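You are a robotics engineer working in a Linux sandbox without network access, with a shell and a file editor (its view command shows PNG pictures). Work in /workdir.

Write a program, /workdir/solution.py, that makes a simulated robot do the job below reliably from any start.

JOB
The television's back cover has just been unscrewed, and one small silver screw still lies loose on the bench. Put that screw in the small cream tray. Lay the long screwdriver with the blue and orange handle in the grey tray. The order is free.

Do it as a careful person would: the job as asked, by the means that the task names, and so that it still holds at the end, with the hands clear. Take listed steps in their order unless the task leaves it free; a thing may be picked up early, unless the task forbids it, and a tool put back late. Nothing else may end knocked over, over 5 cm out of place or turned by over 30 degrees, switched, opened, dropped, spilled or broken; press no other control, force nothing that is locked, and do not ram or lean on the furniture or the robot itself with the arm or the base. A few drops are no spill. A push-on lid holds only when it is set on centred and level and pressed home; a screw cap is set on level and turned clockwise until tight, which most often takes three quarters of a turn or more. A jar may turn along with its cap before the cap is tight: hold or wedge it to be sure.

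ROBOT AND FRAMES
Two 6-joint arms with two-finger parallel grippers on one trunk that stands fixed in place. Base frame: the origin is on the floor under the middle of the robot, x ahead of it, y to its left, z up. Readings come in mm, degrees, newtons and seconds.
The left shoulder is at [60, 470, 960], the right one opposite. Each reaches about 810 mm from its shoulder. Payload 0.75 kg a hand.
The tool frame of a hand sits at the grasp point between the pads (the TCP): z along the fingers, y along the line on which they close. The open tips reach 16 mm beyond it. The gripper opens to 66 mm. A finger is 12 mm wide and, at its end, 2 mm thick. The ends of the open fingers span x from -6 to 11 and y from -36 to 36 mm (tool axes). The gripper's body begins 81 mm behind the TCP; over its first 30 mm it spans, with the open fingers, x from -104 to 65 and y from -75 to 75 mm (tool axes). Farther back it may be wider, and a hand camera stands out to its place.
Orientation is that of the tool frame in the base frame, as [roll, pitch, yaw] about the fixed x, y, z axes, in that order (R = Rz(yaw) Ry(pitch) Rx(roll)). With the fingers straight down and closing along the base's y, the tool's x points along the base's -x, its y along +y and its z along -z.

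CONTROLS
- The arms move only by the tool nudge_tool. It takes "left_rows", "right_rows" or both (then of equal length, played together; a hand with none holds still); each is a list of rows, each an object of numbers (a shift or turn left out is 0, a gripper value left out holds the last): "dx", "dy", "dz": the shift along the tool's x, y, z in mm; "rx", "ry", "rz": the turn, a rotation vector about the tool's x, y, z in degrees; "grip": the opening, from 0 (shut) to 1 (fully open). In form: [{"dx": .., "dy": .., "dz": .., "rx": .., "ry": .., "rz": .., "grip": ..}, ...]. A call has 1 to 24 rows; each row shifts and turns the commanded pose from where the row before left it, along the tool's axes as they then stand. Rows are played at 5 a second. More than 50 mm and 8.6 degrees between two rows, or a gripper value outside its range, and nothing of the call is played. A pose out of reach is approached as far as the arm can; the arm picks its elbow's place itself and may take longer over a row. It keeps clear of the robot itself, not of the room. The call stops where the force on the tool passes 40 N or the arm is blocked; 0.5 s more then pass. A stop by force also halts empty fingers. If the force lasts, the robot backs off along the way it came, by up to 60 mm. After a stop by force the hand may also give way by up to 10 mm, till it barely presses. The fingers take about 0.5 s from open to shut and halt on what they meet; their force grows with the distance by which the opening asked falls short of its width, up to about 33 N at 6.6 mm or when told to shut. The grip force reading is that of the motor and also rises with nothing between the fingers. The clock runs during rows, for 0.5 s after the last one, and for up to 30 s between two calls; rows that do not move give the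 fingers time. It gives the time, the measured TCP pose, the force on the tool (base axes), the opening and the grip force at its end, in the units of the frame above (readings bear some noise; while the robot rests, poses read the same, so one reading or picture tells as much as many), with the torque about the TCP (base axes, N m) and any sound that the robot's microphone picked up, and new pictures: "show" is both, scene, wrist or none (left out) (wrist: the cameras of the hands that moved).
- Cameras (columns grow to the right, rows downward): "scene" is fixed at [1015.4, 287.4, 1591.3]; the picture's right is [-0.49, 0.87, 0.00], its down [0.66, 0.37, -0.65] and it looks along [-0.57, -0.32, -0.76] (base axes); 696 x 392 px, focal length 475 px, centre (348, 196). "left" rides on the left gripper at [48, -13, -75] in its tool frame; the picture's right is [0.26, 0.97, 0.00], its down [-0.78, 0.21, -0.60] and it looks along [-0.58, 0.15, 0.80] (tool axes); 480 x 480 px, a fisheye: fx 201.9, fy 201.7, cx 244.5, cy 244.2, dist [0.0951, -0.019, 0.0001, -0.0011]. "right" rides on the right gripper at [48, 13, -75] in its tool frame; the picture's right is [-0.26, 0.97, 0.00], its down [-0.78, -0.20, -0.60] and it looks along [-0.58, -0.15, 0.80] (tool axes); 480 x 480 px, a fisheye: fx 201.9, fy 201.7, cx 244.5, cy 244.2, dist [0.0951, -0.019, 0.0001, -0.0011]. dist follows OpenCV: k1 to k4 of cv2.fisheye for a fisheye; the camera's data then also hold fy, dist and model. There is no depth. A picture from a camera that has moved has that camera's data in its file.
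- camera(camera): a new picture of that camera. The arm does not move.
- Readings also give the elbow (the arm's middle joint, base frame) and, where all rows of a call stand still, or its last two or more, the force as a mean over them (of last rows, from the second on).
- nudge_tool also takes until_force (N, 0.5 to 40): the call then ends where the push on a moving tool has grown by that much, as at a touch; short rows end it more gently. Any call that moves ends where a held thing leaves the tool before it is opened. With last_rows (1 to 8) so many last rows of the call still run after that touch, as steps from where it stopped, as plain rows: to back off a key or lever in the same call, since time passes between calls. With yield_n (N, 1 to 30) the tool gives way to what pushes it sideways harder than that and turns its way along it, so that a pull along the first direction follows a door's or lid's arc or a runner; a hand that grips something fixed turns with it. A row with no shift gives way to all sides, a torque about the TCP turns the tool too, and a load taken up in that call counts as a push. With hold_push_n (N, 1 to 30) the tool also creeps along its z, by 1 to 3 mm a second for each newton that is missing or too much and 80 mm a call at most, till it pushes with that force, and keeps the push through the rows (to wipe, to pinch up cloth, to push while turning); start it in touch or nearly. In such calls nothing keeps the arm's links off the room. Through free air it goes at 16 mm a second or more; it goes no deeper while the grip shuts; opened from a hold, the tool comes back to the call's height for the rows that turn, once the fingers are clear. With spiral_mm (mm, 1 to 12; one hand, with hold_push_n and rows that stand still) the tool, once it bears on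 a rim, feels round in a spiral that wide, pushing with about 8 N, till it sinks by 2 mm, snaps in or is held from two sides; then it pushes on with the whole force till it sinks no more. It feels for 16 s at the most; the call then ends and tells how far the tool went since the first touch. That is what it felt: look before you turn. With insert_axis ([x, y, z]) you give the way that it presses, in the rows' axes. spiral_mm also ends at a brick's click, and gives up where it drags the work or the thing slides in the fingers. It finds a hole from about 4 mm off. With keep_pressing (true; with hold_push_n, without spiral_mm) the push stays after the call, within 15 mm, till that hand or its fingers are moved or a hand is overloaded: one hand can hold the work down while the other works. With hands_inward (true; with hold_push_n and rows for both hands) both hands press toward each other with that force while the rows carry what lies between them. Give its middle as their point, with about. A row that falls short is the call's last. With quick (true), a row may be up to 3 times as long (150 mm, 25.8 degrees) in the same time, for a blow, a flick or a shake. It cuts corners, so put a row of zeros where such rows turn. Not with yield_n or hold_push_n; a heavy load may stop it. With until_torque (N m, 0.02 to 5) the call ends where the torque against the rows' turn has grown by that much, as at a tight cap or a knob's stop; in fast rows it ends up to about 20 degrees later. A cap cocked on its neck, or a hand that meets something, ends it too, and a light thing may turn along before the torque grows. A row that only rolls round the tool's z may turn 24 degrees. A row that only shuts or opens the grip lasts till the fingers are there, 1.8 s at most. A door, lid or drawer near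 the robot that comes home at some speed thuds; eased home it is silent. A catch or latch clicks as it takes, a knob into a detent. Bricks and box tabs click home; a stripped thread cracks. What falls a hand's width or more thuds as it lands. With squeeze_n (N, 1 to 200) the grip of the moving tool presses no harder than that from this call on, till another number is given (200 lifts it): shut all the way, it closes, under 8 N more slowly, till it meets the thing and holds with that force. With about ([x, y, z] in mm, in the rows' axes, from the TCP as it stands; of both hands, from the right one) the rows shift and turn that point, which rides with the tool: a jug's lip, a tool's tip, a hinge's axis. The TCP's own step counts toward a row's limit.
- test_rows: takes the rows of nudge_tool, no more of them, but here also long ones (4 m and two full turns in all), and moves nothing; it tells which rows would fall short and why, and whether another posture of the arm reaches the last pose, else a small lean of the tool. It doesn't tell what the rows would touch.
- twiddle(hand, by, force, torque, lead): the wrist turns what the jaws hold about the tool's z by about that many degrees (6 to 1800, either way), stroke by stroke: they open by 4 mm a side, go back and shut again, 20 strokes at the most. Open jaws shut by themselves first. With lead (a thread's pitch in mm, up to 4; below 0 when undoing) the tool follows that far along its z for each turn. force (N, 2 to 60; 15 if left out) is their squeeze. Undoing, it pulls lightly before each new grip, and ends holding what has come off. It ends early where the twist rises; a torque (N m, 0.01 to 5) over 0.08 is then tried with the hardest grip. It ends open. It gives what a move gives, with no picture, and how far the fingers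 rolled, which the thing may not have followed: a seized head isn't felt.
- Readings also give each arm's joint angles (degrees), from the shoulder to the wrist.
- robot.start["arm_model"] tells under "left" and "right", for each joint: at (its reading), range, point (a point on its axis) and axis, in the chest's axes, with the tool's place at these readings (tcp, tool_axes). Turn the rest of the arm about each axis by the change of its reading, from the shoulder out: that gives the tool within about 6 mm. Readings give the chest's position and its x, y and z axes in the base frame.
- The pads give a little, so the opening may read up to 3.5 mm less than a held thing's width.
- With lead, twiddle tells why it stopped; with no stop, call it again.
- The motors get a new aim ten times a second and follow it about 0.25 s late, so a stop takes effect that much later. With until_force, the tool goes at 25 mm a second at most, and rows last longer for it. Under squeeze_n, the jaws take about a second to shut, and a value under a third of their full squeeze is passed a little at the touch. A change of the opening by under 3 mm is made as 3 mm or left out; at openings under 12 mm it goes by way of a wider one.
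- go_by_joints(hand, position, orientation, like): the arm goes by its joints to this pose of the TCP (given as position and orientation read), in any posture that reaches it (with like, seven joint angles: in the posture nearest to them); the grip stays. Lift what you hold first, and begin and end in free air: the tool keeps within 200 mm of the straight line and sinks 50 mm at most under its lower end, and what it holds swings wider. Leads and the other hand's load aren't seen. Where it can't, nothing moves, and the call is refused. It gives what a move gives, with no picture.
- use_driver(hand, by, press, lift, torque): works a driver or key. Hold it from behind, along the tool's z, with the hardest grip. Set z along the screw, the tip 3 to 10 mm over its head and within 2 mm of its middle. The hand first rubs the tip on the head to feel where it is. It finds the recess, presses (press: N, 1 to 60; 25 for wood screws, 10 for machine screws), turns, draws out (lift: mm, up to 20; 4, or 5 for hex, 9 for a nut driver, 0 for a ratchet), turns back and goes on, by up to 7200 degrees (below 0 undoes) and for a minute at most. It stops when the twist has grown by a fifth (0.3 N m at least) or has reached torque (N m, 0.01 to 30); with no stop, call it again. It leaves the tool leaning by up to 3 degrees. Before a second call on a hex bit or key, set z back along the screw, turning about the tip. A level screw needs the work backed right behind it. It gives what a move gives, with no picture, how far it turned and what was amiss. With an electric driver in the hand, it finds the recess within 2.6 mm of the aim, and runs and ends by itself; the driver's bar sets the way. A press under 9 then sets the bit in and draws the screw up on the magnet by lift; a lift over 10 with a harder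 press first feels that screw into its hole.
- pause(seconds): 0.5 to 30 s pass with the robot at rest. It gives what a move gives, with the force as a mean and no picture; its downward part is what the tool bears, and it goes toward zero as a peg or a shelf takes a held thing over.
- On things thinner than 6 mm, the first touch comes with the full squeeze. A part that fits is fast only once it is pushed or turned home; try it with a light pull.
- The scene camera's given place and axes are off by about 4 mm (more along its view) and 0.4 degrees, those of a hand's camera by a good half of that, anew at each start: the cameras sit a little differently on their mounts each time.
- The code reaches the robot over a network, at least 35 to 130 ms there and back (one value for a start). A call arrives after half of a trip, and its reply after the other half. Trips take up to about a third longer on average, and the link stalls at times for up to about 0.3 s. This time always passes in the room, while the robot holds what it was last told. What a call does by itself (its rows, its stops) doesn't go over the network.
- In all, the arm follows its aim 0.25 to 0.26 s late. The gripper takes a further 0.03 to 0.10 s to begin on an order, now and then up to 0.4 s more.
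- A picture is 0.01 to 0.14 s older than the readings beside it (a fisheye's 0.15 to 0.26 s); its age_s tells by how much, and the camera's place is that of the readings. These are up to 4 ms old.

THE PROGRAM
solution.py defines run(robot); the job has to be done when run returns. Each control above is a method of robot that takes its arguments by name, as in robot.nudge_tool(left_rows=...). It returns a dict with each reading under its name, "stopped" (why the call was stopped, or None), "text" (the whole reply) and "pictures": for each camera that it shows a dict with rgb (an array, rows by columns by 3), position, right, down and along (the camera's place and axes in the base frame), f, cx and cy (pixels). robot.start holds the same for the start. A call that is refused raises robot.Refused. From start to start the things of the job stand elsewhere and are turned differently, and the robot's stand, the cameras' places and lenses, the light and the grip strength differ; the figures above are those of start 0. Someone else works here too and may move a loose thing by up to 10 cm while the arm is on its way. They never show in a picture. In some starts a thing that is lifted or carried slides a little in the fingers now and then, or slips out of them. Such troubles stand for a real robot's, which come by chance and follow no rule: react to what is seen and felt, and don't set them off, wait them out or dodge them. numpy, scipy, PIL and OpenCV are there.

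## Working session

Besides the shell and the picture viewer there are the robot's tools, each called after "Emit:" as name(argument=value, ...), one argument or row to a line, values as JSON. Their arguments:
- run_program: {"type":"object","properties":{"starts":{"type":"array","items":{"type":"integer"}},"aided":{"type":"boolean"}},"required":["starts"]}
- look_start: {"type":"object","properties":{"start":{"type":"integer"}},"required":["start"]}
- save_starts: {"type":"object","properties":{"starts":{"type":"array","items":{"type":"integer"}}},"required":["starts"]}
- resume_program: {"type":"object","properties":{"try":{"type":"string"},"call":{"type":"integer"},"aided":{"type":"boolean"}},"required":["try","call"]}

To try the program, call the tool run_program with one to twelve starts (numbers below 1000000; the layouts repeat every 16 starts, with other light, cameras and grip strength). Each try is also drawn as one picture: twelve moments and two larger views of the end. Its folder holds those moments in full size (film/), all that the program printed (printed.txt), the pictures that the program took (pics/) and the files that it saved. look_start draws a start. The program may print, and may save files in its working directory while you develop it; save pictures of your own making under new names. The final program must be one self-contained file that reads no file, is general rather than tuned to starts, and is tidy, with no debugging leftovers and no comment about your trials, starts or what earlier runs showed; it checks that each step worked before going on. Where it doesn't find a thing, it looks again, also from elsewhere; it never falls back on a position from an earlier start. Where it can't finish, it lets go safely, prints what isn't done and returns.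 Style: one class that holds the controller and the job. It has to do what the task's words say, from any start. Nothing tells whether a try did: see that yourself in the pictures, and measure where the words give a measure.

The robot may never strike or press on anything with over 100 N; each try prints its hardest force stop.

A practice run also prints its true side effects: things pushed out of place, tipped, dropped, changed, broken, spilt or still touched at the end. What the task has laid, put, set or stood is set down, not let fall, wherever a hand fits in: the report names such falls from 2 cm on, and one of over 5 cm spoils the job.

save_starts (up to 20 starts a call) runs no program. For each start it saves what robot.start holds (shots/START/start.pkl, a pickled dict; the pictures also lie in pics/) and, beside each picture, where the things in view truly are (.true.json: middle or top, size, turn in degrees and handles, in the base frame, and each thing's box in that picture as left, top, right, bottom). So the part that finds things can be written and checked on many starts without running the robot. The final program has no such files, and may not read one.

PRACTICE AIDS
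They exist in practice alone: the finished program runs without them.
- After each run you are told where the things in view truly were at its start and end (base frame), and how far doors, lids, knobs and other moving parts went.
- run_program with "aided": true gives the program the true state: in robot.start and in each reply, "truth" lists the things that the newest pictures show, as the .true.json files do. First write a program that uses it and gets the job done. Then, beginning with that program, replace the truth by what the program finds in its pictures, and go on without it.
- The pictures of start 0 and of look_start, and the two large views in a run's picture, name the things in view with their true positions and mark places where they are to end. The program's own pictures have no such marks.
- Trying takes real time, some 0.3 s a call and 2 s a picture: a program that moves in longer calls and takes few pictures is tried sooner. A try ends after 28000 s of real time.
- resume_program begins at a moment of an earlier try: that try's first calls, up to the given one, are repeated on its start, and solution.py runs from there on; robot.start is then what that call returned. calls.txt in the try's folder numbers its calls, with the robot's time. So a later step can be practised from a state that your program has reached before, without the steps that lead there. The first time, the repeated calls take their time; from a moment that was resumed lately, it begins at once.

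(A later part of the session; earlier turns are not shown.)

View /workdir/pics/a.png

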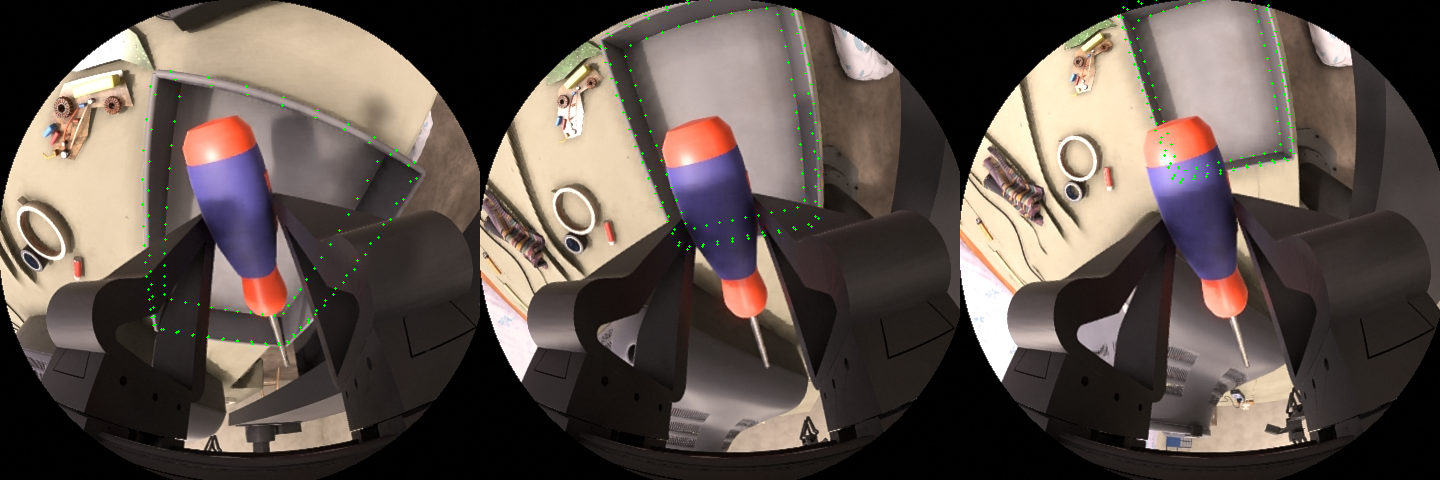

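Emit:
run_program(
  starts=[106],
  aided=true,
)

```text
start 106: the program ran to its end; ended at 5 s after 32 calls; force stops 0; side effects: none; picture: runs/009_start106/film.png
truly, at the start (base frame, mm): screw tray top [232.0, 376.0, 722.0], turned -92.0 degrees; cross-head screwdriver middle [362.0, 11.0, 733.0], turned 114.0 degrees; scrap tray top [420.0, -330.0, 722.0], turned -90.0 degrees; screw tray middle [232.0, 376.0, 729.0], turned -92.0 degrees; television back cover middle [641.0, 153.0, 933.0], turned -59.0 degrees; tube television middle [641.0, 153.0, 878.0], turned -59.0 degrees; scrap tray middle [420.0, -330.0, 745.0], turned -90.0 degrees; blue mains tester middle [465.0, 574.0, 727.0], turned -87.0 degrees; red battery middle [635.0, -231.0, 725.0], turned 73.0 degrees
truly, at the end (base frame, mm): screw tray top [232.0, 376.0, 722.0], turned -92.0 degrees; cross-head screwdriver middle [362.0, 11.0, 733.0], turned 114.0 degrees; scrap tray top [420.0, -330.0, 722.0], turned -90.0 degrees; screw tray middle [232.0, 376.0, 729.0], turned -92.0 degrees; blue mains tester middle [465.0, 574.0, 727.0], turned -87.0 degrees; yellow notebook cover middle [589.0, 618.0, 728.0], turned to -0.0 degrees (shut 0.0, open 180.0); television back cover middle [641.0, 153.0, 933.0], turned -59.0 degrees; scrap tray middle [420.0, -330.0, 745.0], turned -90.0 degrees; tube television middle [641.0, 153.0, 878.0], turned -59.0 degrees; red battery middle [635.0, -231.0, 725.0], turned 73.0 degrees; blue notebook middle [556.0, 735.0, 722.0], turned -72.0 degrees; blue notebook cover middle [556.0, 736.0, 725.0], turned to -0.0 degrees (shut 0.0, open 180.0)
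truly, parts that move: yellow notebook cover turns from 0 (shut) to 180 (open) degrees: -0 at the start, -0 to -0 on the way, -0 at the end; blue notebook cover turns from 0 (shut) to 180 (open) degrees: -0 at the start, -0 to -0 on the way, -0 at the end
 about the base axes)", 'left hand would fall short': "row 1, 2, 3 (row 1: the arm would meet the robot's body; short by 13.0 mm and 15.0 degrees; no clear posture reaches the last pose from here; it does with the tool turned by [-21.0, 21.0, 0.0] degrees about the base axes)", 'truth': [{'name': 'screw tray', 'top': [232.0, 376.0, 722.0], 'size': [100.0, 70.0], 'yaw': -92.0}, {'name': 'cross-head screwdriver', 'centre': [362.0, 11.0, 733.0], 'size': [261.0, 29.0, 29.0], 'yaw': 114.0, 'tilt': 1, 'foot_top_z': [715.0, 750.0]}, {'name': 'scrap tray', 'top': [420.0, -330.0, 722.0], 'size': [250.0, 170.0], 'yaw': -90.0}, {'name': 'screw tray', 'centre': [232.0, 376.0, 729.0], 'size': [110.0, 80.0, 18.0], 'yaw': -92.0, 'tilt': 0, 'foot_top_z': [720.0, 738.0]}, {'name': 'blue mains tester', 'centre': [465.0, 574.0, 727.0], 'size': [142.0, 16.0, 15.0], 'yaw': -87.0, 'tilt': 41, 'foot_top_z': [716.0, 738.0]}, {'name': 'yellow notebook cover', 'centre': [589.0, 618.0, 728.0], 'handles': [[600.0, 553.0, 726.0]], 'moves': 'turns', 'axis': [-0.98, -0.17, 0.01], 'pivot': [577.0, 688.0, 731.0], 'now': -0.0, 'shut_open': [0.0, 180.0]}, {'name': 'television back cover', 'centre': [641.0, 153.0, 933.0], 'size': [486.0, 460.0, 225.0], 'yaw': -59.0, 'tilt': 0, 'foot_top_z': [820.0, 1045.0]}, {'name': 'scrap tray', 'centre': [420.0, -330.0, 745.0], 'size': [260.0, 180.0, 50.0], 'yaw': -90.0, 'tilt': 0, 'foot_top_z': [720.0, 770.0]}, {'name': 'tube television', 'centre': [641.0, 153.0, 878.0], 'size': [486.0, 460.0, 316.0], 'yaw': -59.0, 'tilt':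 0, 'foot_top_z': [720.0, 1036.0]}, {'name': 'red battery', 'centre': [635.0, -231.0, 725.0], 'size': [44.0, 10.0, 10.0], 'yaw': 73.0, 'tilt': 15, 'foot_top_z': [719.0, 731.0]}, {'name': 'blue notebook', 'centre': [556.0, 735.0, 722.0], 'size': [145.0, 190.0, 4.0], 'yaw': -72.0, 'tilt': 0, 'foot_top_z': [720.0, 724.0]}, {'name': 'blue notebook cover', 'centre': [556.0, 736.0, 725.0], 'handles': [[576.0, 674.0, 725.0]], 'moves': 'turns', 'axis': [-0.95, -0.31, 0.0], 'pivot': [534.0, 804.0, 725.0], 'now': -0.0, 'shut_open': [0.0, 180.0]}]}
230 376 [(0, 0, 2), (0, 8, 2), (0, 16, False), (0, 24, False), (-30, 0, 2), (30, 0, 2), (60, 0, 2), (-60, 0, 2), (90, 0, 2), (-90, 0, 2)]
200 376 [(0, 0, 2), (0, 8, 2), (0, 16, 2), (0, 24, 2), (-30, 0, 2), (30, 0, 2), (60, 0, 2), (-60, 0, 2), (90, 0, 2), (-90, 0, 2)]
230 470 [(0, 0, 2), (0, 8, 2), (0, 16, False), (0, 24, False), (-30, 0, 2), (30, 0, 2), (60, 0, 2), (-60, 0, 2), (90, 0, 2), (-90, 0, 2)]
```

```bash
cd /workdir/dev && cat build.sh && cat v_geom.py && cat v_tray.py
```

```text
#!/bin/bash
cd /workdir/dev
{ cat v_geom.py; for f in v_tray v_driver v_screw v_ctrl; do sed '1,/^#CUT/d' $f.py; done; [ "$1" = final ] || cat harness.py $2; } > ../solution.py
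python -c "import ast;ast.parse(open('/workdir/solution.py').read())"; python -m pyflakes ../solution.py 2>/dev/null; awk 'length>100{print FILENAME": "FNR" long"}' ../solution.py | head -${LONG:-0}
"""Puts the loose screw in the cream tray and lays the long screwdriver in the grey tray.

Everything is found with the hand cameras and looked at again from close by before it is touched.
Lengths are in mm and angles in degrees; points are in the base frame.
"""
from types import SimpleNamespace

import cv2
import numpy as np
from scipy import ndimage
from scipy.optimize import least_squares
from scipy.spatial.transform import Rotation

BENCH = 720.0
UP = np.array([0.0, 0.0, 1.0])
FINGERS_DOWN = np.diag([-1.0, 1.0, -1.0])
TIP_REACH = 16.0
FULL_OPENING = 66.0

# Corners of a finger in tool axes: half width, distance from its inner face, z.
FINGER = [(8, -1.5, 19), (8, 4, 19), (24, -1.5, -36), (26, 27, -35), (17, -1.5, -62), (26, 27, -62)]

WALL = 4.0
TRAY_FLOOR = 3.0
# Half the outer size, the height, and the range of log brightness against the bench.
GREY_TRAY = SimpleNamespace(name="grey tray", half=np.array([131.0, 91.0]), height=49.5,
                            brightness=(-0.5, 0.08))
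CREAM_TRAY = SimpleNamespace(name="cream tray", half=np.array([55.0, 40.0]), height=18.0,
                             brightness=(0.06, 1.2))

DRIVER_LENGTH = 261.0
HANDLE_RADIUS = 14.5
# The handle as a row of balls: their distances from the butt, and their radii.
HANDLE_STATIONS = np.arange(11.0, 100.1, 1.0)
HANDLE_RADII = np.interp(HANDLE_STATIONS, [11, 22, 33, 46, 59, 73, 86, 100],
                         [13.8, 14.6, 15.1, 14.9, 12.9, 11.0, 12.6, 13.9])


# ---------------------------------------------------------------- geometry

def turn(vector):
    """The matrix of a rotation vector."""
    return Rotation.from_rotvec(vector, degrees=True).as_matrix()


def heading(angle):
    """The level unit vector at this angle from the base's x."""
    return np.array([np.cos(np.radians(angle)), np.sin(np.radians(angle)), 0.0])


def angle_of(vector):
    return float(np.degrees(np.arctan2(vector[1], vector[0])))


def wrap(angle, period=360.0):
    return (angle + period / 2) % period - period / 2


def unit(vectors):
    return vectors / np.linalg.norm(vectors, axis=-1, keepdims=True)


def swing(start, end):
    """The shortest rotation vector that takes one unit vector to another."""
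    axis = np.cross(start, end)
    size = np.linalg.norm(axis) + 1e-12
    return axis / size * np.degrees(np.arctan2(size, start @ end))


def hand_frame(reply, hand):
    """Position and axes of a hand's TCP, as read."""
    axes = Rotation.from_euler("xyz", reply[hand + "_orientation"], degrees=True)
    return np.array(reply[hand + "_position"], float), axes.as_matrix()


def make_pose(position, yaw, lean=(0.0, 0.0)):
    """A pose: the TCP's position, the hand's yaw, and its lean about the base's x and y.

    With no lean the fingers point down, and the hand's camera looks ahead along the yaw."""
    return np.array([*position, yaw, *lean[:2]], float)


def axes_of(pose):
    return turn([*pose[4:], 0.0]) @ turn(UP * pose[3]) @ FINGERS_DOWN


def pose_of(position, axes):
    lean = swing(-UP, axes[:, 2])
    return make_pose(position, angle_of(-axes[:, 0] @ turn(lean)), lean)


def row_between(start, end):
    """The row that takes a hand from one pose to another."""
    axes = axes_of(start)
    rotation = Rotation.from_matrix(axes.T @ axes_of(end)).as_rotvec(degrees=True)
    values = [*(end[:3] - start[:3]) @ axes, *rotation]
    return dict(zip(("dx", "dy", "dz", "rx", "ry", "rz"), map(float, values)))


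# ----------------------------------------------------------------- cameras

def make_view(reply, hand):
    """A hand's picture with its camera's pose and a mask of the pixels that show the room."""
    picture = reply["pictures"][hand]
    rgb = np.ascontiguousarray(picture["rgb"], np.uint8)
    tcp, tool = hand_frame(reply, hand)
    view = SimpleNamespace(
        rgb=rgb, tones=tones(rgb), clear=np.ones(rgb.shape[:2], np.uint8),
        tcp=tcp, tool=tool, position=np.array(picture["position"], float),
        axes=np.array([picture["right"], picture["down"], picture["along"]], float).T,
        focal=np.array([picture["f"], picture["fy"]]), dist=picture["dist"],
        centre=np.array([picture["cx"], picture["cy"]]))
    mask_gripper(view, reply[hand + "_gripper_width"])
    return view


def mask_gripper(view, opening):
    """Takes the gripper and the fisheye's dark border out of a view's mask."""
    rows, columns = view.clear.shape
    pixels = np.dstack(np.meshgrid(np.arange(columns), np.arange(rows)))
    radius = np.linalg.norm(pixels - [columns / 2, rows / 2], axis=-1)
    view.clear[radius > min(rows, columns) / 2 - 6] = 0
    view.clear[rays(view, pixels) @ view.tool[:, 2] < 0.2] = 0
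    for side in (-1, 1):
        corners = np.array([[sign * x, side * (opening / 2 + y), z]
                            for x, y, z in FINGER for sign in (-1, 1)])
        chords = np.linspace(corners[:, None], corners[None], 12).reshape(-1, 3)
        outline = project(view, chords @ view.tool.T + view.tcp)
        cv2.fillConvexPoly(view.clear, cv2.convexHull(outline.astype(np.int32)), 0)


def tilted(view, vector):
    """The view of a hand that truly stands turned by this rotation vector about its TCP."""
    error = turn(vector)
    return SimpleNamespace(**{**vars(view), "axes": error @ view.axes, "tool": error @ view.tool,
                              "position": view.tcp + error @ (view.position - view.tcp)})


def bend(view, angle):
    """The fisheye's picture radius, in focal lengths, for an angle off its axis in radians."""
    return angle * np.polyval([*view.dist[::-1], 1.0], angle ** 2)


def project(view, points):
    """Pixels of points."""
    local = (points - view.position) @ view.axes
    radius = np.maximum(np.hypot(local[..., 0], local[..., 1]), 1e-9)
    scale = bend(view, np.minimum(np.arctan2(radius, local[..., 2]), 1.7)) / radius
    return local[..., :2] * scale[..., None] * view.focal + view.centre


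def rays(view, pixels):
    """Unit vectors from the camera through pixels."""
    flat = (np.asarray(pixels, float) - view.centre) / view.focal
    radius = np.maximum(np.linalg.norm(flat, axis=-1), 1e-9)
    angles = np.linspace(0, 1.7, 400)
    depth = radius / np.tan(np.interp(radius, bend(view, angles), angles))
    return unit(np.concatenate([flat, depth[..., None]], axis=-1)) @ view.axes.T


def on_level(view, pixels, height):
    """The points at this height that pixels show."""
    direction = rays(view, pixels)
    reach = (height - view.position[2]) / np.minimum(direction[..., 2], -1e-3)
    return view.position + direction * reach[..., None]


def sample(image, pixels):
    """An image's values at a 2-D array of pixels; zero outside it."""
    pixels = np.clip(pixels, -9, 9999).astype(np.float32)
    return cv2.remap(image, pixels[..., 0], pixels[..., 1], cv2.INTER_LINEAR)


def level_grid(middle, reach, step, height):
    """A level square of points, with x along the columns and y along the rows."""
    offsets = np.arange(-reach, reach, step)
    x, y = np.meshgrid(middle[0] + offsets, middle[1] + offsets)
    return np.dstack([x, y, np.full(x.shape, height)])


def tones(rgb):
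    """Per pixel: log brightness, log of blue over red, and log of green over the two."""
    red, green, blue = np.log(rgb.astype(np.float32) + 12).transpose(2, 0, 1)
    return np.dstack([(red + green + blue) / 3, blue - red, green - (red + blue) / 2])


def blur(image, sigma):
    return cv2.GaussianBlur(image, (0, 0), sigma)
from v_geom import *
#CUT


# ------------------------------------------------------------------- trays

def edge_field(image, clear, sigma):
    """Edge strength from 0 to 1 as a vector at twice the angle of the edge's normal."""
    smooth = blur(image[..., :2] * np.float32([1.0, 1.5]), sigma)
    along_rows, along_columns = np.gradient(smooth, axis=(0, 1))
    field = np.dstack([(along_columns ** 2 - along_rows ** 2).sum(axis=2),
                       2 * (along_columns * along_rows).sum(axis=2)])
    size = np.linalg.norm(field, axis=2) + 1e-12
    slope = np.sqrt(size) * sigma
    inside = cv2.erode(clear, np.ones((3, 3), np.uint8), iterations=int(sigma + 1))
    return field * (inside * slope / (slope + 0.04) / size)[..., None]


def outline(half, spacing):
    """Points round a rectangle, the directions of their sides, and the sides' numbers."""
    corners = np.array([[1, 1], [-1, 1], [-1, -1], [1, -1], [1, 1]]) * half
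    parts = []
    for side, (start, end) in enumerate(zip(corners, corners[1:])):
        count = int(np.linalg.norm(end - start) / spacing)
        for share in (np.arange(count) + 0.5) / count:
            parts.append((start + share * (end - start), unit(end - start), side))
    return [np.array(column) for column in zip(*parts)]


def tray_candidates(view, tray, count=3):
    """The likeliest places (x, y, yaw) of a tray, from edges at its rim's height."""
    step = tray.half[0] / 45 + 1
    margin = np.linalg.norm(tray.half)
    grid = level_grid(view.tcp, 280 + margin, step, BENCH + tray.height)
    pixels = project(view, grid)
    field = blur(edge_field(sample(view.tones, pixels), sample(view.clear, pixels), 1.0), 1.5)
    points, directions, sides = outline(tray.half - WALL / 2, step)
    reach = int(margin / step) + 1
    best, best_yaw = np.zeros(grid.shape[:2]), np.zeros(grid.shape[:2])
    for yaw in range(0, 180, 4):
        cells = np.rint(points @ turn(UP * yaw)[:2, :2].T / step).astype(int) + reach
        across = field @ np.float32(heading(2 * yaw)[:2])
        score = 1.0
        for side in range(4):
            kernel = np.zeros((2 * reach + 1,) * 2, np.float32)
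            kernel[cells[sides == side, 1], cells[sides == side, 0]] = 1 if side % 2 else -1
            support = cv2.filter2D(across, -1, kernel / np.abs(kernel).sum(),
                                   borderType=cv2.BORDER_CONSTANT)
            score = score * (np.maximum(support, 0) + 0.05)
        best_yaw[score > best] = yaw
        best = np.maximum(best, score)
    found = []
    while len(found) < count and best.max() > 0:
        peak = np.unravel_index(best.argmax(), best.shape)
        found.append(np.array([*grid[peak][:2], best_yaw[peak]]))
        best[np.linalg.norm(grid - grid[peak], axis=2) < tray.half[1] / 2] = 0
    return found


def tray_edges(view, tray, place):
    """Points on the edges of a tray that the camera can see, in the tray's own axes.

    Gives the points, their edges' directions and the number of each one's side."""
    eye = (view.position - [place[0], place[1], BENCH]) @ turn(UP * place[2])
    inner = tray.half - WALL
    edges = []
    for half, height in ((tray.half, tray.height), (inner, tray.height),
                         (inner, TRAY_FLOOR), (tray.half, 0.0)):
        points, directions, sides = outline(half, tray.half[0] / 7)
        at_rim = points + (eye[:2] - points) * (tray.height - height) / (eye[2] - height)
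        seen = np.ones(len(points), bool)
        if height == TRAY_FLOOR:
            seen = np.all(np.abs(at_rim) < inner - 2, axis=1)
        elif height == 0:
            outward = directions[:, ::-1] * [1, -1]
            seen = ((at_rim - points) * outward).sum(axis=1) > 3
        edges.append(np.c_[points, np.full(len(points), height),
                           directions, np.zeros(len(points)), sides][seen])
    edges = np.vstack(edges)
    return edges[:, :3], edges[:, 3:6], edges[:, 6].astype(int)


def tray_pixels(view, guess, points):
    """Pixels of a tray's own points.

    A guess is the tray's x, y, yaw and rise over the bench, and the hand's tilt about x and y."""
    view = tilted(view, [*guess[4:], 0.0])
    return project(view, points @ turn(UP * guess[2]).T + [*guess[:2], BENCH + guess[3]])


def edge_profiles(view, starts, ends, offsets):
    """Edge strength from 0 to 1 at offsets across short stretches, and where it is in view."""
    normals = unit(ends - starts)[:, ::-1] * [1, -1]
    pixels = np.linspace(starts, ends, 9)[:, :, None] + normals[:, None] * offsets[:, None]
    pixels = pixels.reshape(-1, len(offsets), 2)
    shape = (9, len(starts), len(offsets), -1)
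    seen = sample(view.clear, pixels).reshape(shape).min(axis=(0, 3)) > 0
    profiles = sample(view.tones, pixels).reshape(shape).mean(axis=0) * [1.0, 1.5, 0.0]
    slope = np.linalg.norm(ndimage.gaussian_filter1d(profiles, 1.4, axis=1, order=1), axis=2)
    peak = ndimage.maximum_filter1d(slope, 9, axis=1) + 1e-9
    return np.where(seen, (slope / peak) ** 3 * peak / (peak + 0.015), 0.1), seen, normals


def fit_tray(view, tray, place):
    """Fits a tray's edges to a view, and with them the true tilt of the hand that took it."""
    random = np.random.default_rng(0)
    expected = np.array([*place, 0.0, 0.0, 0.0])
    doubt = np.array([25.0, 25.0, 8.0, 2.0, *[tray.half[0] / 45] * 2])
    offsets = np.arange(-40, 40.1, 0.5)
    guess = expected
    for scales in ((9, 6, 4, 2.5, 1.5, 1), (4, 2.5, 1.5, 1, 0.6, 0.3)):
        points, directions, sides = tray_edges(view, tray, guess)
        starts, ends = (tray_pixels(view, guess, points + directions * tray.half[0] * share)
                        for share in (-0.06, 0.06))
        strength, seen, normals = edge_profiles(view, starts, ends, offsets)
        pixels = tray_pixels(view, guess, points)
        shifts = np.array([((tray_pixels(view, guess + step, points) - pixels) * normals).sum(1)
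                           for step in np.eye(6) * 0.1]) / 0.1
        used = seen[:, len(offsets) // 2]
        stiffness = shifts[:, used] @ shifts[:, used].T / max(used.sum(), 1)
        elite = np.zeros((1, 6))
        for scale in scales:
            spread = np.linalg.inv(stiffness * (3 / scale ** 2) + np.diag(doubt ** -2))
            steps = random.multivariate_normal(np.zeros(6), spread, 6000)
            steps += elite[random.integers(len(elite), size=len(steps))]
            cells = np.rint((steps @ shifts - offsets[0]) * 2).astype(int).clip(0, len(offsets) - 1)
            support = ndimage.gaussian_filter1d(strength, scale * 0.5)[np.arange(len(points)), cells]
            cost = 0.006 * np.square((guess + steps - expected) / doubt).sum(1) - support.mean(1)
            order = np.argsort(cost)[:int(10 + 20 * scale)]
            elite = steps[order]
        guess = guess + elite.mean(axis=0)
    support, seen = support[order[0]], seen[np.arange(len(points)), cells[order[0]]]
    by_side = [support[seen & (sides == side)].sum() / max((seen & (sides == side)).sum(), 4)
               for side in range(4)]
    return SimpleNamespace(place=guess[:3], tilt=guess[4:], sides=np.sort(by_side))


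def has_colour(view, tray, place):
    """Whether the floor at a place looks like this tray's, against the bench round it."""
    floor = level_grid([0, 0], 0.6, 0.1, 0.5).reshape(-1, 3) * [*tray.half, tray.height]
    ring = outline(tray.half + 12 + tray.height / 2, 3.0)[0]
    colours = []
    for points in (floor, np.c_[ring, np.zeros(len(ring))]):
        pixels = project(view, points @ turn(UP * place[2]).T + [*place[:2], BENCH])[None]
        colours.append(sample(view.tones, pixels)[sample(view.clear, pixels) > 0])
    inside, outside = colours
    if min(len(inside), len(outside)) < 12:
        return False
    outside = outside[outside[:, 0] >= np.median(outside[:, 0])]
    brightness, blueness, greenness = np.median(inside, axis=0) - np.median(outside, axis=0)
    return (tray.brightness[0] < brightness < tray.brightness[1]
            and 0.0 < blueness < 0.3 and abs(greenness + 0.03) < 0.08)


def see_tray(view, tray, expected=None):
    """The fit of a tray in a view, or None. Where it was expected, its edges alone will do."""
    def has_edges(fit):
        return fit.sides[1] > 0.45 and fit.sides[1:].mean() > 0.53

    if expected is not None:
        fit = fit_tray(view, tray, expected)
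        if has_edges(fit) and fit.sides[0] > 0.35:
            return fit
    fits = [fit_tray(view, tray, place) for place in tray_candidates(view, tray)]
    fits = [fit for fit in fits if has_edges(fit) and has_colour(view, tray, fit.place)]
    return max(fits, key=lambda fit: fit.sides.sum(), default=None)


def room_in(tray, place, points):
    """The least distance of points from a tray's inner walls; below zero outside them."""
    local = (np.asarray(points)[..., :2] - place[:2]) @ turn(UP * place[2])[:2, :2]
    return float((tray.half - WALL - np.abs(local)).min())
```

```bash
cd /workdir/dev && cat v_ctrl.py
```

```text
from v_screw import *
#CUT


# --------------------------------------------------------------- the robot

# Poses from which each hand looks over its side of the bench, well above what lies there.
SURVEYS = {
    "left": [make_pose([340, 420, 950], 0), make_pose([470, 500, 920], 0),
             make_pose([330, 560, 900], 0), make_pose([570, 570, 920], 0),
             make_pose([260, 330, 920], 0)],
    "right": [make_pose([400, -340, 980], 90), make_pose([280, -100, 980], 90),
              make_pose([330, -260, 950], 60), make_pose([480, -460, 980], 90)],
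}
ATTEMPTS = 8
ON_BENCH = BENCH + TIP_REACH
GRIP_STATION = 48.0


class Setback(Exception):
    """A step did not work out, and the job has to take stock."""


class BenchWorker:
    """Moves the hands and does the two parts of the job."""

    def __init__(self, robot):
        self.robot = robot
        self.reply = robot.start
        self.hand = "left"
        self.tilts = {"left": np.zeros(2), "right": np.zeros(2)}
        self.held_width = None
        self.picked_at = None
        self.tray = None
        self.place = None
        self.view = None

    # Readings

    def pose(self):
        """The working hand's pose, corrected by the tilt that its pictures have shown."""
        pose = pose_of(*hand_frame(self.reply, self.hand))
        pose[3] = self.reachable_yaw(pose)
        pose[4:] += self.tilts[self.hand]
        return pose

    def reachable_yaw(self, pose):
        """A pose's yaw, counted so that no turn leads through the stop of the wrist."""
        outward = angle_of(pose[:3] - self.robot.start["arm_model"][self.hand]["point"][0])
        return outward + wrap(pose[3] - outward)

    def width(self):
        return self.reply[self.hand + "_gripper_width"]

    def push(self):
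        return self.reply[self.hand + "_force"][2]

    # Moves

    def play(self, rows, show="none"):
        """Plays rows, and raises a Setback if they are stopped or the held thing is lost."""
        for first in range(0, len(rows), 24):
            self.reply = self.robot.nudge_tool(show=show,
                                               **{self.hand + "_rows": rows[first:first + 24]})
            stopped = self.reply["stopped"]
            if self.held_width and self.width() < min(0.5 * self.held_width, self.held_width - 1):
                self.held_width = None
                raise Setback("the held thing slipped out")
            if stopped:
                raise Setback(stopped)

    def step(self, goal, pace, rest=1):
        """Commands the change from the measured pose to a goal, at so many mm a row."""
        start = self.pose()
        change = make_pose(goal[:3], self.reachable_yaw(goal), goal[4:]) - start
        start[4:] -= self.tilts[self.hand]
        turning = abs(change[3]) + np.linalg.norm(change[4:])
        count = int(max(np.linalg.norm(change[:3]) / pace, turning / min(pace / 3, 7.5))) + 1
        poses = np.linspace(start, start + change, count + 1)
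        self.play([row_between(*pair) for pair in zip(poses, poses[1:])] + [{"dz": 0.0}] * rest)

    def move(self, goal, pace=30.0, within=12.0):
        """Goes to a pose; friction leaves the hand short of it, so what is left is made up."""
        for _ in range(3):
            self.step(goal, pace)
            miss = np.linalg.norm(goal[:3] - self.pose()[:3])
            if miss < within:
                return
        if miss > within + 10:
            raise Setback("a pose is out of reach")

    def rise(self, height):
        """Goes straight up to at least this height."""
        goal = self.pose()
        if goal[2] < height:
            goal[2] = height
            self.move(goal, pace=12.0, within=8.0)

    def travel(self, goal):
        """Goes to a pose in free air by way of the greater of the two heights."""
        self.rise(min(goal[2], BENCH + 170) - 10)
        height = self.pose()[2]
        if height > goal[2] + 30:
            self.move(make_pose([*goal[:2], min(height, goal[2] + 70)], goal[3], goal[4:]),
                      within=30.0)
        self.move(goal, pace=15.0 if self.held_width else 30.0)

    def lower(self, goal, deeper=0.0):
        """Sinks to a pose, and so much deeper in short steps, till the hand bears on something.

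        Gives how far above the pose it ends. The hand has to be on its way down already, since
        friction holds it back like a touch where it turns round."""
        free = self.push()
        for _ in range(60):
            here = self.pose()
            left = here[2] - goal[2]
            if left < 0.7 - deeper:
                break
            stride = min(np.clip(left - 3, 2.0, 6.0), left + deeper)
            aim = here + (0.6 if left > 3.5 else 0.0) * wrap(goal - here)
            aim[2] = here[2] - stride
            self.step(aim, 4.0, rest=0)
            held_back = stride - (here[2] - self.pose()[2]) > min(0.7 * stride, 3.5)
            if self.push() - free > (2.5 if held_back else 9.0):
                break
            free = min(self.push(), free + 1.0)
        if self.push() - free > 9.0:
            self.play([{"dz": -1.0}])
        return self.pose()[2] - goal[2]

    def open(self, width):
        self.held_width = None
        self.play([{"grip": float(min(width / FULL_OPENING, 1.0))}, {"dz": 0.0}])

    def grasp(self, narrowest, widest):
        """Shuts the fingers and checks that what they hold has the width that it should have."""
        try:
            self.play([{"grip": 0.0}, {"dz": 0.0}, {"dz": 0.0}])
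        except Setback:
            self.play([{"grip": 0.0}, {"dz": 0.0}, {"dz": 0.0}])
        width = self.width()
        if not narrowest < width < widest or self.reply[self.hand + "_gripper_force"] < 5:
            self.open(width + 12)
            raise Setback(f"the fingers shut to {width:.1f} mm")
        self.held_width, self.picked_at = width, self.pose()

    def look(self):
        """A view from the working hand once it is at rest."""
        self.play([{"dz": 0.0}], show="wrist")
        self.view = tilted(make_view(self.reply, self.hand), [*self.tilts[self.hand], 0.0])
        return self.view

    def look_at(self, spot, height, yaw, beyond=0.0):
        """A view from above a spot; from beyond it, more of it lies clear of the fingers."""
        self.travel(make_pose(np.r_[spot[:2], height] + beyond * heading(yaw), yaw))
        return self.look()

    def survey(self, pose):
        self.travel(pose)
        return self.look()

    # Trays

    def note_tray(self, view):
        """Takes the tray's place from a view; the large tray also tells the hand's true tilt."""
        fit = see_tray(view, self.tray, self.place)
        if fit is None:
            return None
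        self.place = fit.place
        if self.tray is GREY_TRAY:
            self.tilts[self.hand] = np.clip(self.tilts[self.hand] + fit.tilt, -7, 7)
        return tilted(view, [*fit.tilt, 0.0])

    def look_at_tray(self):
        yaw = SURVEYS[self.hand][0][3]
        return self.look_at(self.place, BENCH + 100 + 1.6 * self.tray.height, yaw, beyond=35.0)

    def find_tray(self, hands):
        """Looks for the tray till a hand sees it from right above; that hand does the work."""
        if self.place is not None and self.note_tray(self.look_at_tray()):
            return
        for self.hand in hands:
            for pose in SURVEYS[self.hand]:
                if self.note_tray(self.survey(pose)) and self.note_tray(self.look_at_tray()):
                    return
            self.travel(SURVEYS[self.hand][0])
        raise Setback(f"the {self.tray.name} was not found")

    # The screw

    def screw_yaw(self, mark):
        """The hand's yaw that puts the fingers on both sides of the screw."""
        now = self.pose()[3]
        yaw = now + wrap(mark.yaw - now, 180)
        return yaw if abs(yaw) < 110 else wrap(yaw, 180)

    def find_screw(self, spots):
        """Looks at these spots, then all over; ends with the hand above the screw."""
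        for limit in (2.8, 3.6):
            views = [lambda spot=spot: self.look_at(spot, BENCH + 130, 0.0, 20.0) for spot in spots]
            views += [lambda pose=pose: self.survey(pose) for pose in SURVEYS[self.hand]]
            for take in views:
                view = take()
                marks = see_screws(view, view.tcp, 260, self.place)
                for mark in [mark for mark in marks if mark.doubt < limit + 0.9][:2]:
                    if mark.in_tray and self.picked_at is None:
                        continue
                    view = self.look_at(mark.position, BENCH + 85, self.screw_yaw(mark))
                    close = see_screws(view, mark.position, 120, self.place)
                    if close and close[0].doubt < limit:
                        return close[0]
        raise Setback("the screw was not found")

    def pick_screw(self, mark):
        self.open(28.0)
        for _ in range(4):
            goal = make_pose([*mark.position[:2], ON_BENCH + 36], self.screw_yaw(mark))
            self.move(goal, pace=12.0, within=5.0)
            marks = see_screws(self.look(), mark.position, 25, self.place)
            if not marks or marks[0].doubt > 4.0:
                raise Setback("the screw is no longer in its place")
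            mark = marks[0]
            if (np.linalg.norm(mark.position[:2] - self.pose()[:2]) < 9
                    and abs(self.screw_yaw(mark) - goal[3]) < 20):
                break
        goal = make_pose([*mark.position[:2], ON_BENCH + 24], self.screw_yaw(mark))
        self.move(goal, pace=6.0, within=4.0)
        goal[2] = ON_BENCH
        if self.lower(goal, deeper=6.0) > 4.0:
            raise Setback("the fingers met something above the screw")
        self.grasp(0.8, 20.0)

    def place_screw(self):
        carry = ON_BENCH + CREAM_TRAY.height + 28
        self.rise(carry)
        while self.note_tray(self.look_at(self.place, carry, 0.0, beyond=42.0)) is None:
            self.find_tray([self.hand])
            break
        goal = make_pose([*self.place[:2], carry - 16], 0.0)
        self.travel(goal + np.r_[0, 0, 16, 0, 0, 0])
        self.move(goal, pace=6.0, within=4.0)
        goal[2] = self.picked_at[2] + TRAY_FLOOR + 2
        if self.lower(goal) > 6.0:
            raise Setback("the fingers met something above the tray's floor")
        self.open(self.held_width + 12)

    def put_screw(self):
        """One go at the screw, from wherever things stand; gives whether it is in its tray."""
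        if not self.held_width:
            spots = [] if self.picked_at is None else [self.pose(), self.picked_at]
            self.find_tray(["left", "right"])
            mark = self.find_screw(spots)
            if mark.in_tray:
                return True
            self.pick_screw(mark)
        self.place_screw()
        view = self.note_tray(self.look_at(self.place, BENCH + 100, 0.0, beyond=25.0))
        return bool(view) and any(mark.in_tray and mark.doubt < 3.0
                                  for mark in see_screws(view, self.place, 60, self.place))

    # The screwdriver

    def lies_in_tray(self, driver):
        ends = driver.butt + np.outer([0.0, DRIVER_LENGTH], driver.axis)
        return room_in(GREY_TRAY, self.place, ends) > -1.0 and abs(driver.pitch) < 4.0

    def see_loose_driver(self, view):
        """The screwdriver on the bench, or at the tray, where it may be propped on the rim."""
        driver = see_driver(view, BENCH + HANDLE_RADIUS, freedom=1.0)
        if driver:
            points = driver.butt + np.outer(np.linspace(0, DRIVER_LENGTH, 9), driver.axis)
            if max(room_in(GREY_TRAY, self.place, point) for point in points) > -10:
                return see_driver(view, BENCH + TRAY_FLOOR + HANDLE_RADIUS, freedom=5.0)
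        return driver

    def find_driver(self, spots):
        """Looks at these spots, then all over; ends with the hand above the screwdriver."""
        views = [lambda spot=spot: self.look_at(spot, BENCH + 180, spot[3]) for spot in spots]
        views += [lambda pose=pose: self.survey(pose) for pose in SURVEYS[self.hand]]
        for take in [self.look] + views:
            driver = self.see_loose_driver(take())
            if driver:
                spot = driver.butt + GRIP_STATION * driver.axis
                spot += 15 * self.free_side(driver)
                driver = self.see_loose_driver(self.look_at(spot, BENCH + 170, angle_of(driver.axis)))
            if driver:
                return driver
        raise Setback("the screwdriver was not found")

    def free_side(self, driver):
        """The side of the handle that has room: the tray's middle in it, else the robot's side."""
        spot = driver.butt + GRIP_STATION * driver.axis
        towards = self.place[:2] if room_in(GREY_TRAY, self.place, spot) > 0 else np.zeros(2)
        side = unit(np.cross(UP, driver.axis))
        return side if side[:2] @ (towards - spot[:2]) > 0 else -side

    def grasp_pose(self, driver):
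        """The pose with the handle between the pads, leaning to its free side."""
        fingers = -unit(UP + np.tan(np.radians(11)) * self.free_side(driver))
        fingers = unit(fingers - (fingers @ driver.axis) * driver.axis)
        axes = np.c_[-driver.axis, np.cross(driver.axis, fingers), fingers]
        return pose_of(driver.butt + GRIP_STATION * driver.axis - 7.0 * fingers, axes)

    def pick_driver(self, driver):
        self.open(48.0)
        for _ in range(4):
            above = self.grasp_pose(driver) + np.r_[0, 0, 52, 0, 0, 0]
            self.move(above + np.r_[0, 0, 25, 0, 0, 0], pace=20.0)
            self.move(above, pace=10.0, within=5.0)
            driver = self.see_loose_driver(self.look())
            if driver is None:
                raise Setback("the screwdriver is no longer in its place")
            goal = self.grasp_pose(driver)
            if np.linalg.norm(goal[:2] - above[:2]) < 12 and abs(wrap(goal[3] - above[3])) < 6:
                break
        goal[2] = max(goal[2], ON_BENCH + 5)
        self.move(goal + np.r_[0, 0, 38, 0, 0, 0], pace=6.0, within=4.0)
        if self.lower(goal) > 5.0:
            raise Setback("the fingers met something above the handle")
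        self.grasp(20.0, 35.0)

    def plan_laying(self, over_tray):
        """The pose that lays the screwdriver down, from how it sits in the hand just now."""
        view = self.look()
        driver = see_driver(view, view.tcp[2] - 7.0, freedom=4.0)
        if driver is None:
            raise Setback("the screwdriver is not seen in the hand")
        butt, axis = (driver.butt - view.tcp) @ view.tool, driver.axis @ view.tool
        view.clear[cv2.dilate(driver.mask, np.ones((9, 9), np.uint8)) > 0] = 0
        if over_tray and self.note_tray(view) is None:
            self.find_tray([self.hand])
        return laying_pose(self.place, butt, axis, self.pose()[3])

    def place_driver(self):
        carry = ON_BENCH + GREY_TRAY.height + 28
        self.rise(carry)
        goal = self.plan_laying(over_tray=False)
        for _ in range(5):
            self.travel(make_pose([*goal[:2], carry], goal[3], goal[4:]))
            goal = self.plan_laying(over_tray=True)
            miss = goal - self.pose()
            if np.linalg.norm(miss[:2]) < 12 and np.abs(wrap(miss[3:])).max() < 5:
                break
        self.move(make_pose([*goal[:2], carry - 16], goal[3], goal[4:]), pace=6.0, within=4.0)
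        if self.lower(goal, deeper=8.0) > 10.0:
            raise Setback("the hand met something above the tray's floor")
        self.open(self.held_width + 12)

    def lay_driver(self):
        """One go at the screwdriver, from wherever things stand; gives whether it is in its tray."""
        if not self.held_width:
            spots = [] if self.picked_at is None else [self.pose(), self.picked_at]
            self.find_tray(["right", "left"])
            driver = self.find_driver(spots)
            if self.lies_in_tray(driver) and self.note_tray(self.view) and self.lies_in_tray(driver):
                return True
            self.pick_driver(driver)
        self.place_driver()
        here = self.pose()
        view = self.note_tray(self.look_at(here, BENCH + 160, here[3]))
        driver = view and self.see_loose_driver(view)
        return bool(driver) and self.lies_in_tray(driver)

    # The job

    def attempt(self, action):
        """Runs an action, and gives None after a setback."""
        try:
            return action()
        except (Setback, self.robot.Refused) as problem:
            print(f"Setback: {problem}")
            return None

    def put_back(self):
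        """Sets the held thing down where it was picked up."""
        self.travel(self.picked_at + np.r_[0, 0, 80, 0, 0, 0])
        self.move(self.picked_at + np.r_[0, 0, 60, 0, 0, 0], pace=6.0, within=4.0)
        self.lower(self.picked_at, deeper=3.0)
        self.open(self.held_width + 12)

    def withdraw(self):
        self.rise(BENCH + 180)
        self.open(FULL_OPENING)

    def do_part(self, action, tray):
        """Has goes at one part of the job till it is seen to be done, and clears the hand away."""
        self.tray, self.place, self.picked_at = tray, None, None
        done = False
        for _ in range(ATTEMPTS):
            done = self.attempt(action)
            if done:
                break
            self.attempt(lambda: self.rise(ON_BENCH + tray.height + 30))
            if not self.held_width:
                self.attempt(lambda: self.open(FULL_OPENING))
        if self.held_width:
            self.attempt(self.put_back)
        self.attempt(self.withdraw)
        return bool(done)

    def work(self):
        for action, tray, thing in ((self.put_screw, CREAM_TRAY, "screw"),
                                    (self.lay_driver, GREY_TRAY, "screwdriver")):
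            if self.do_part(action, tray):
                print(f"Done: the {thing} is in the {tray.name}.")
            else:
                print(f"Not done: the {thing} is not seen in the {tray.name}.")


def run(robot):
    BenchWorker(robot).work()
```

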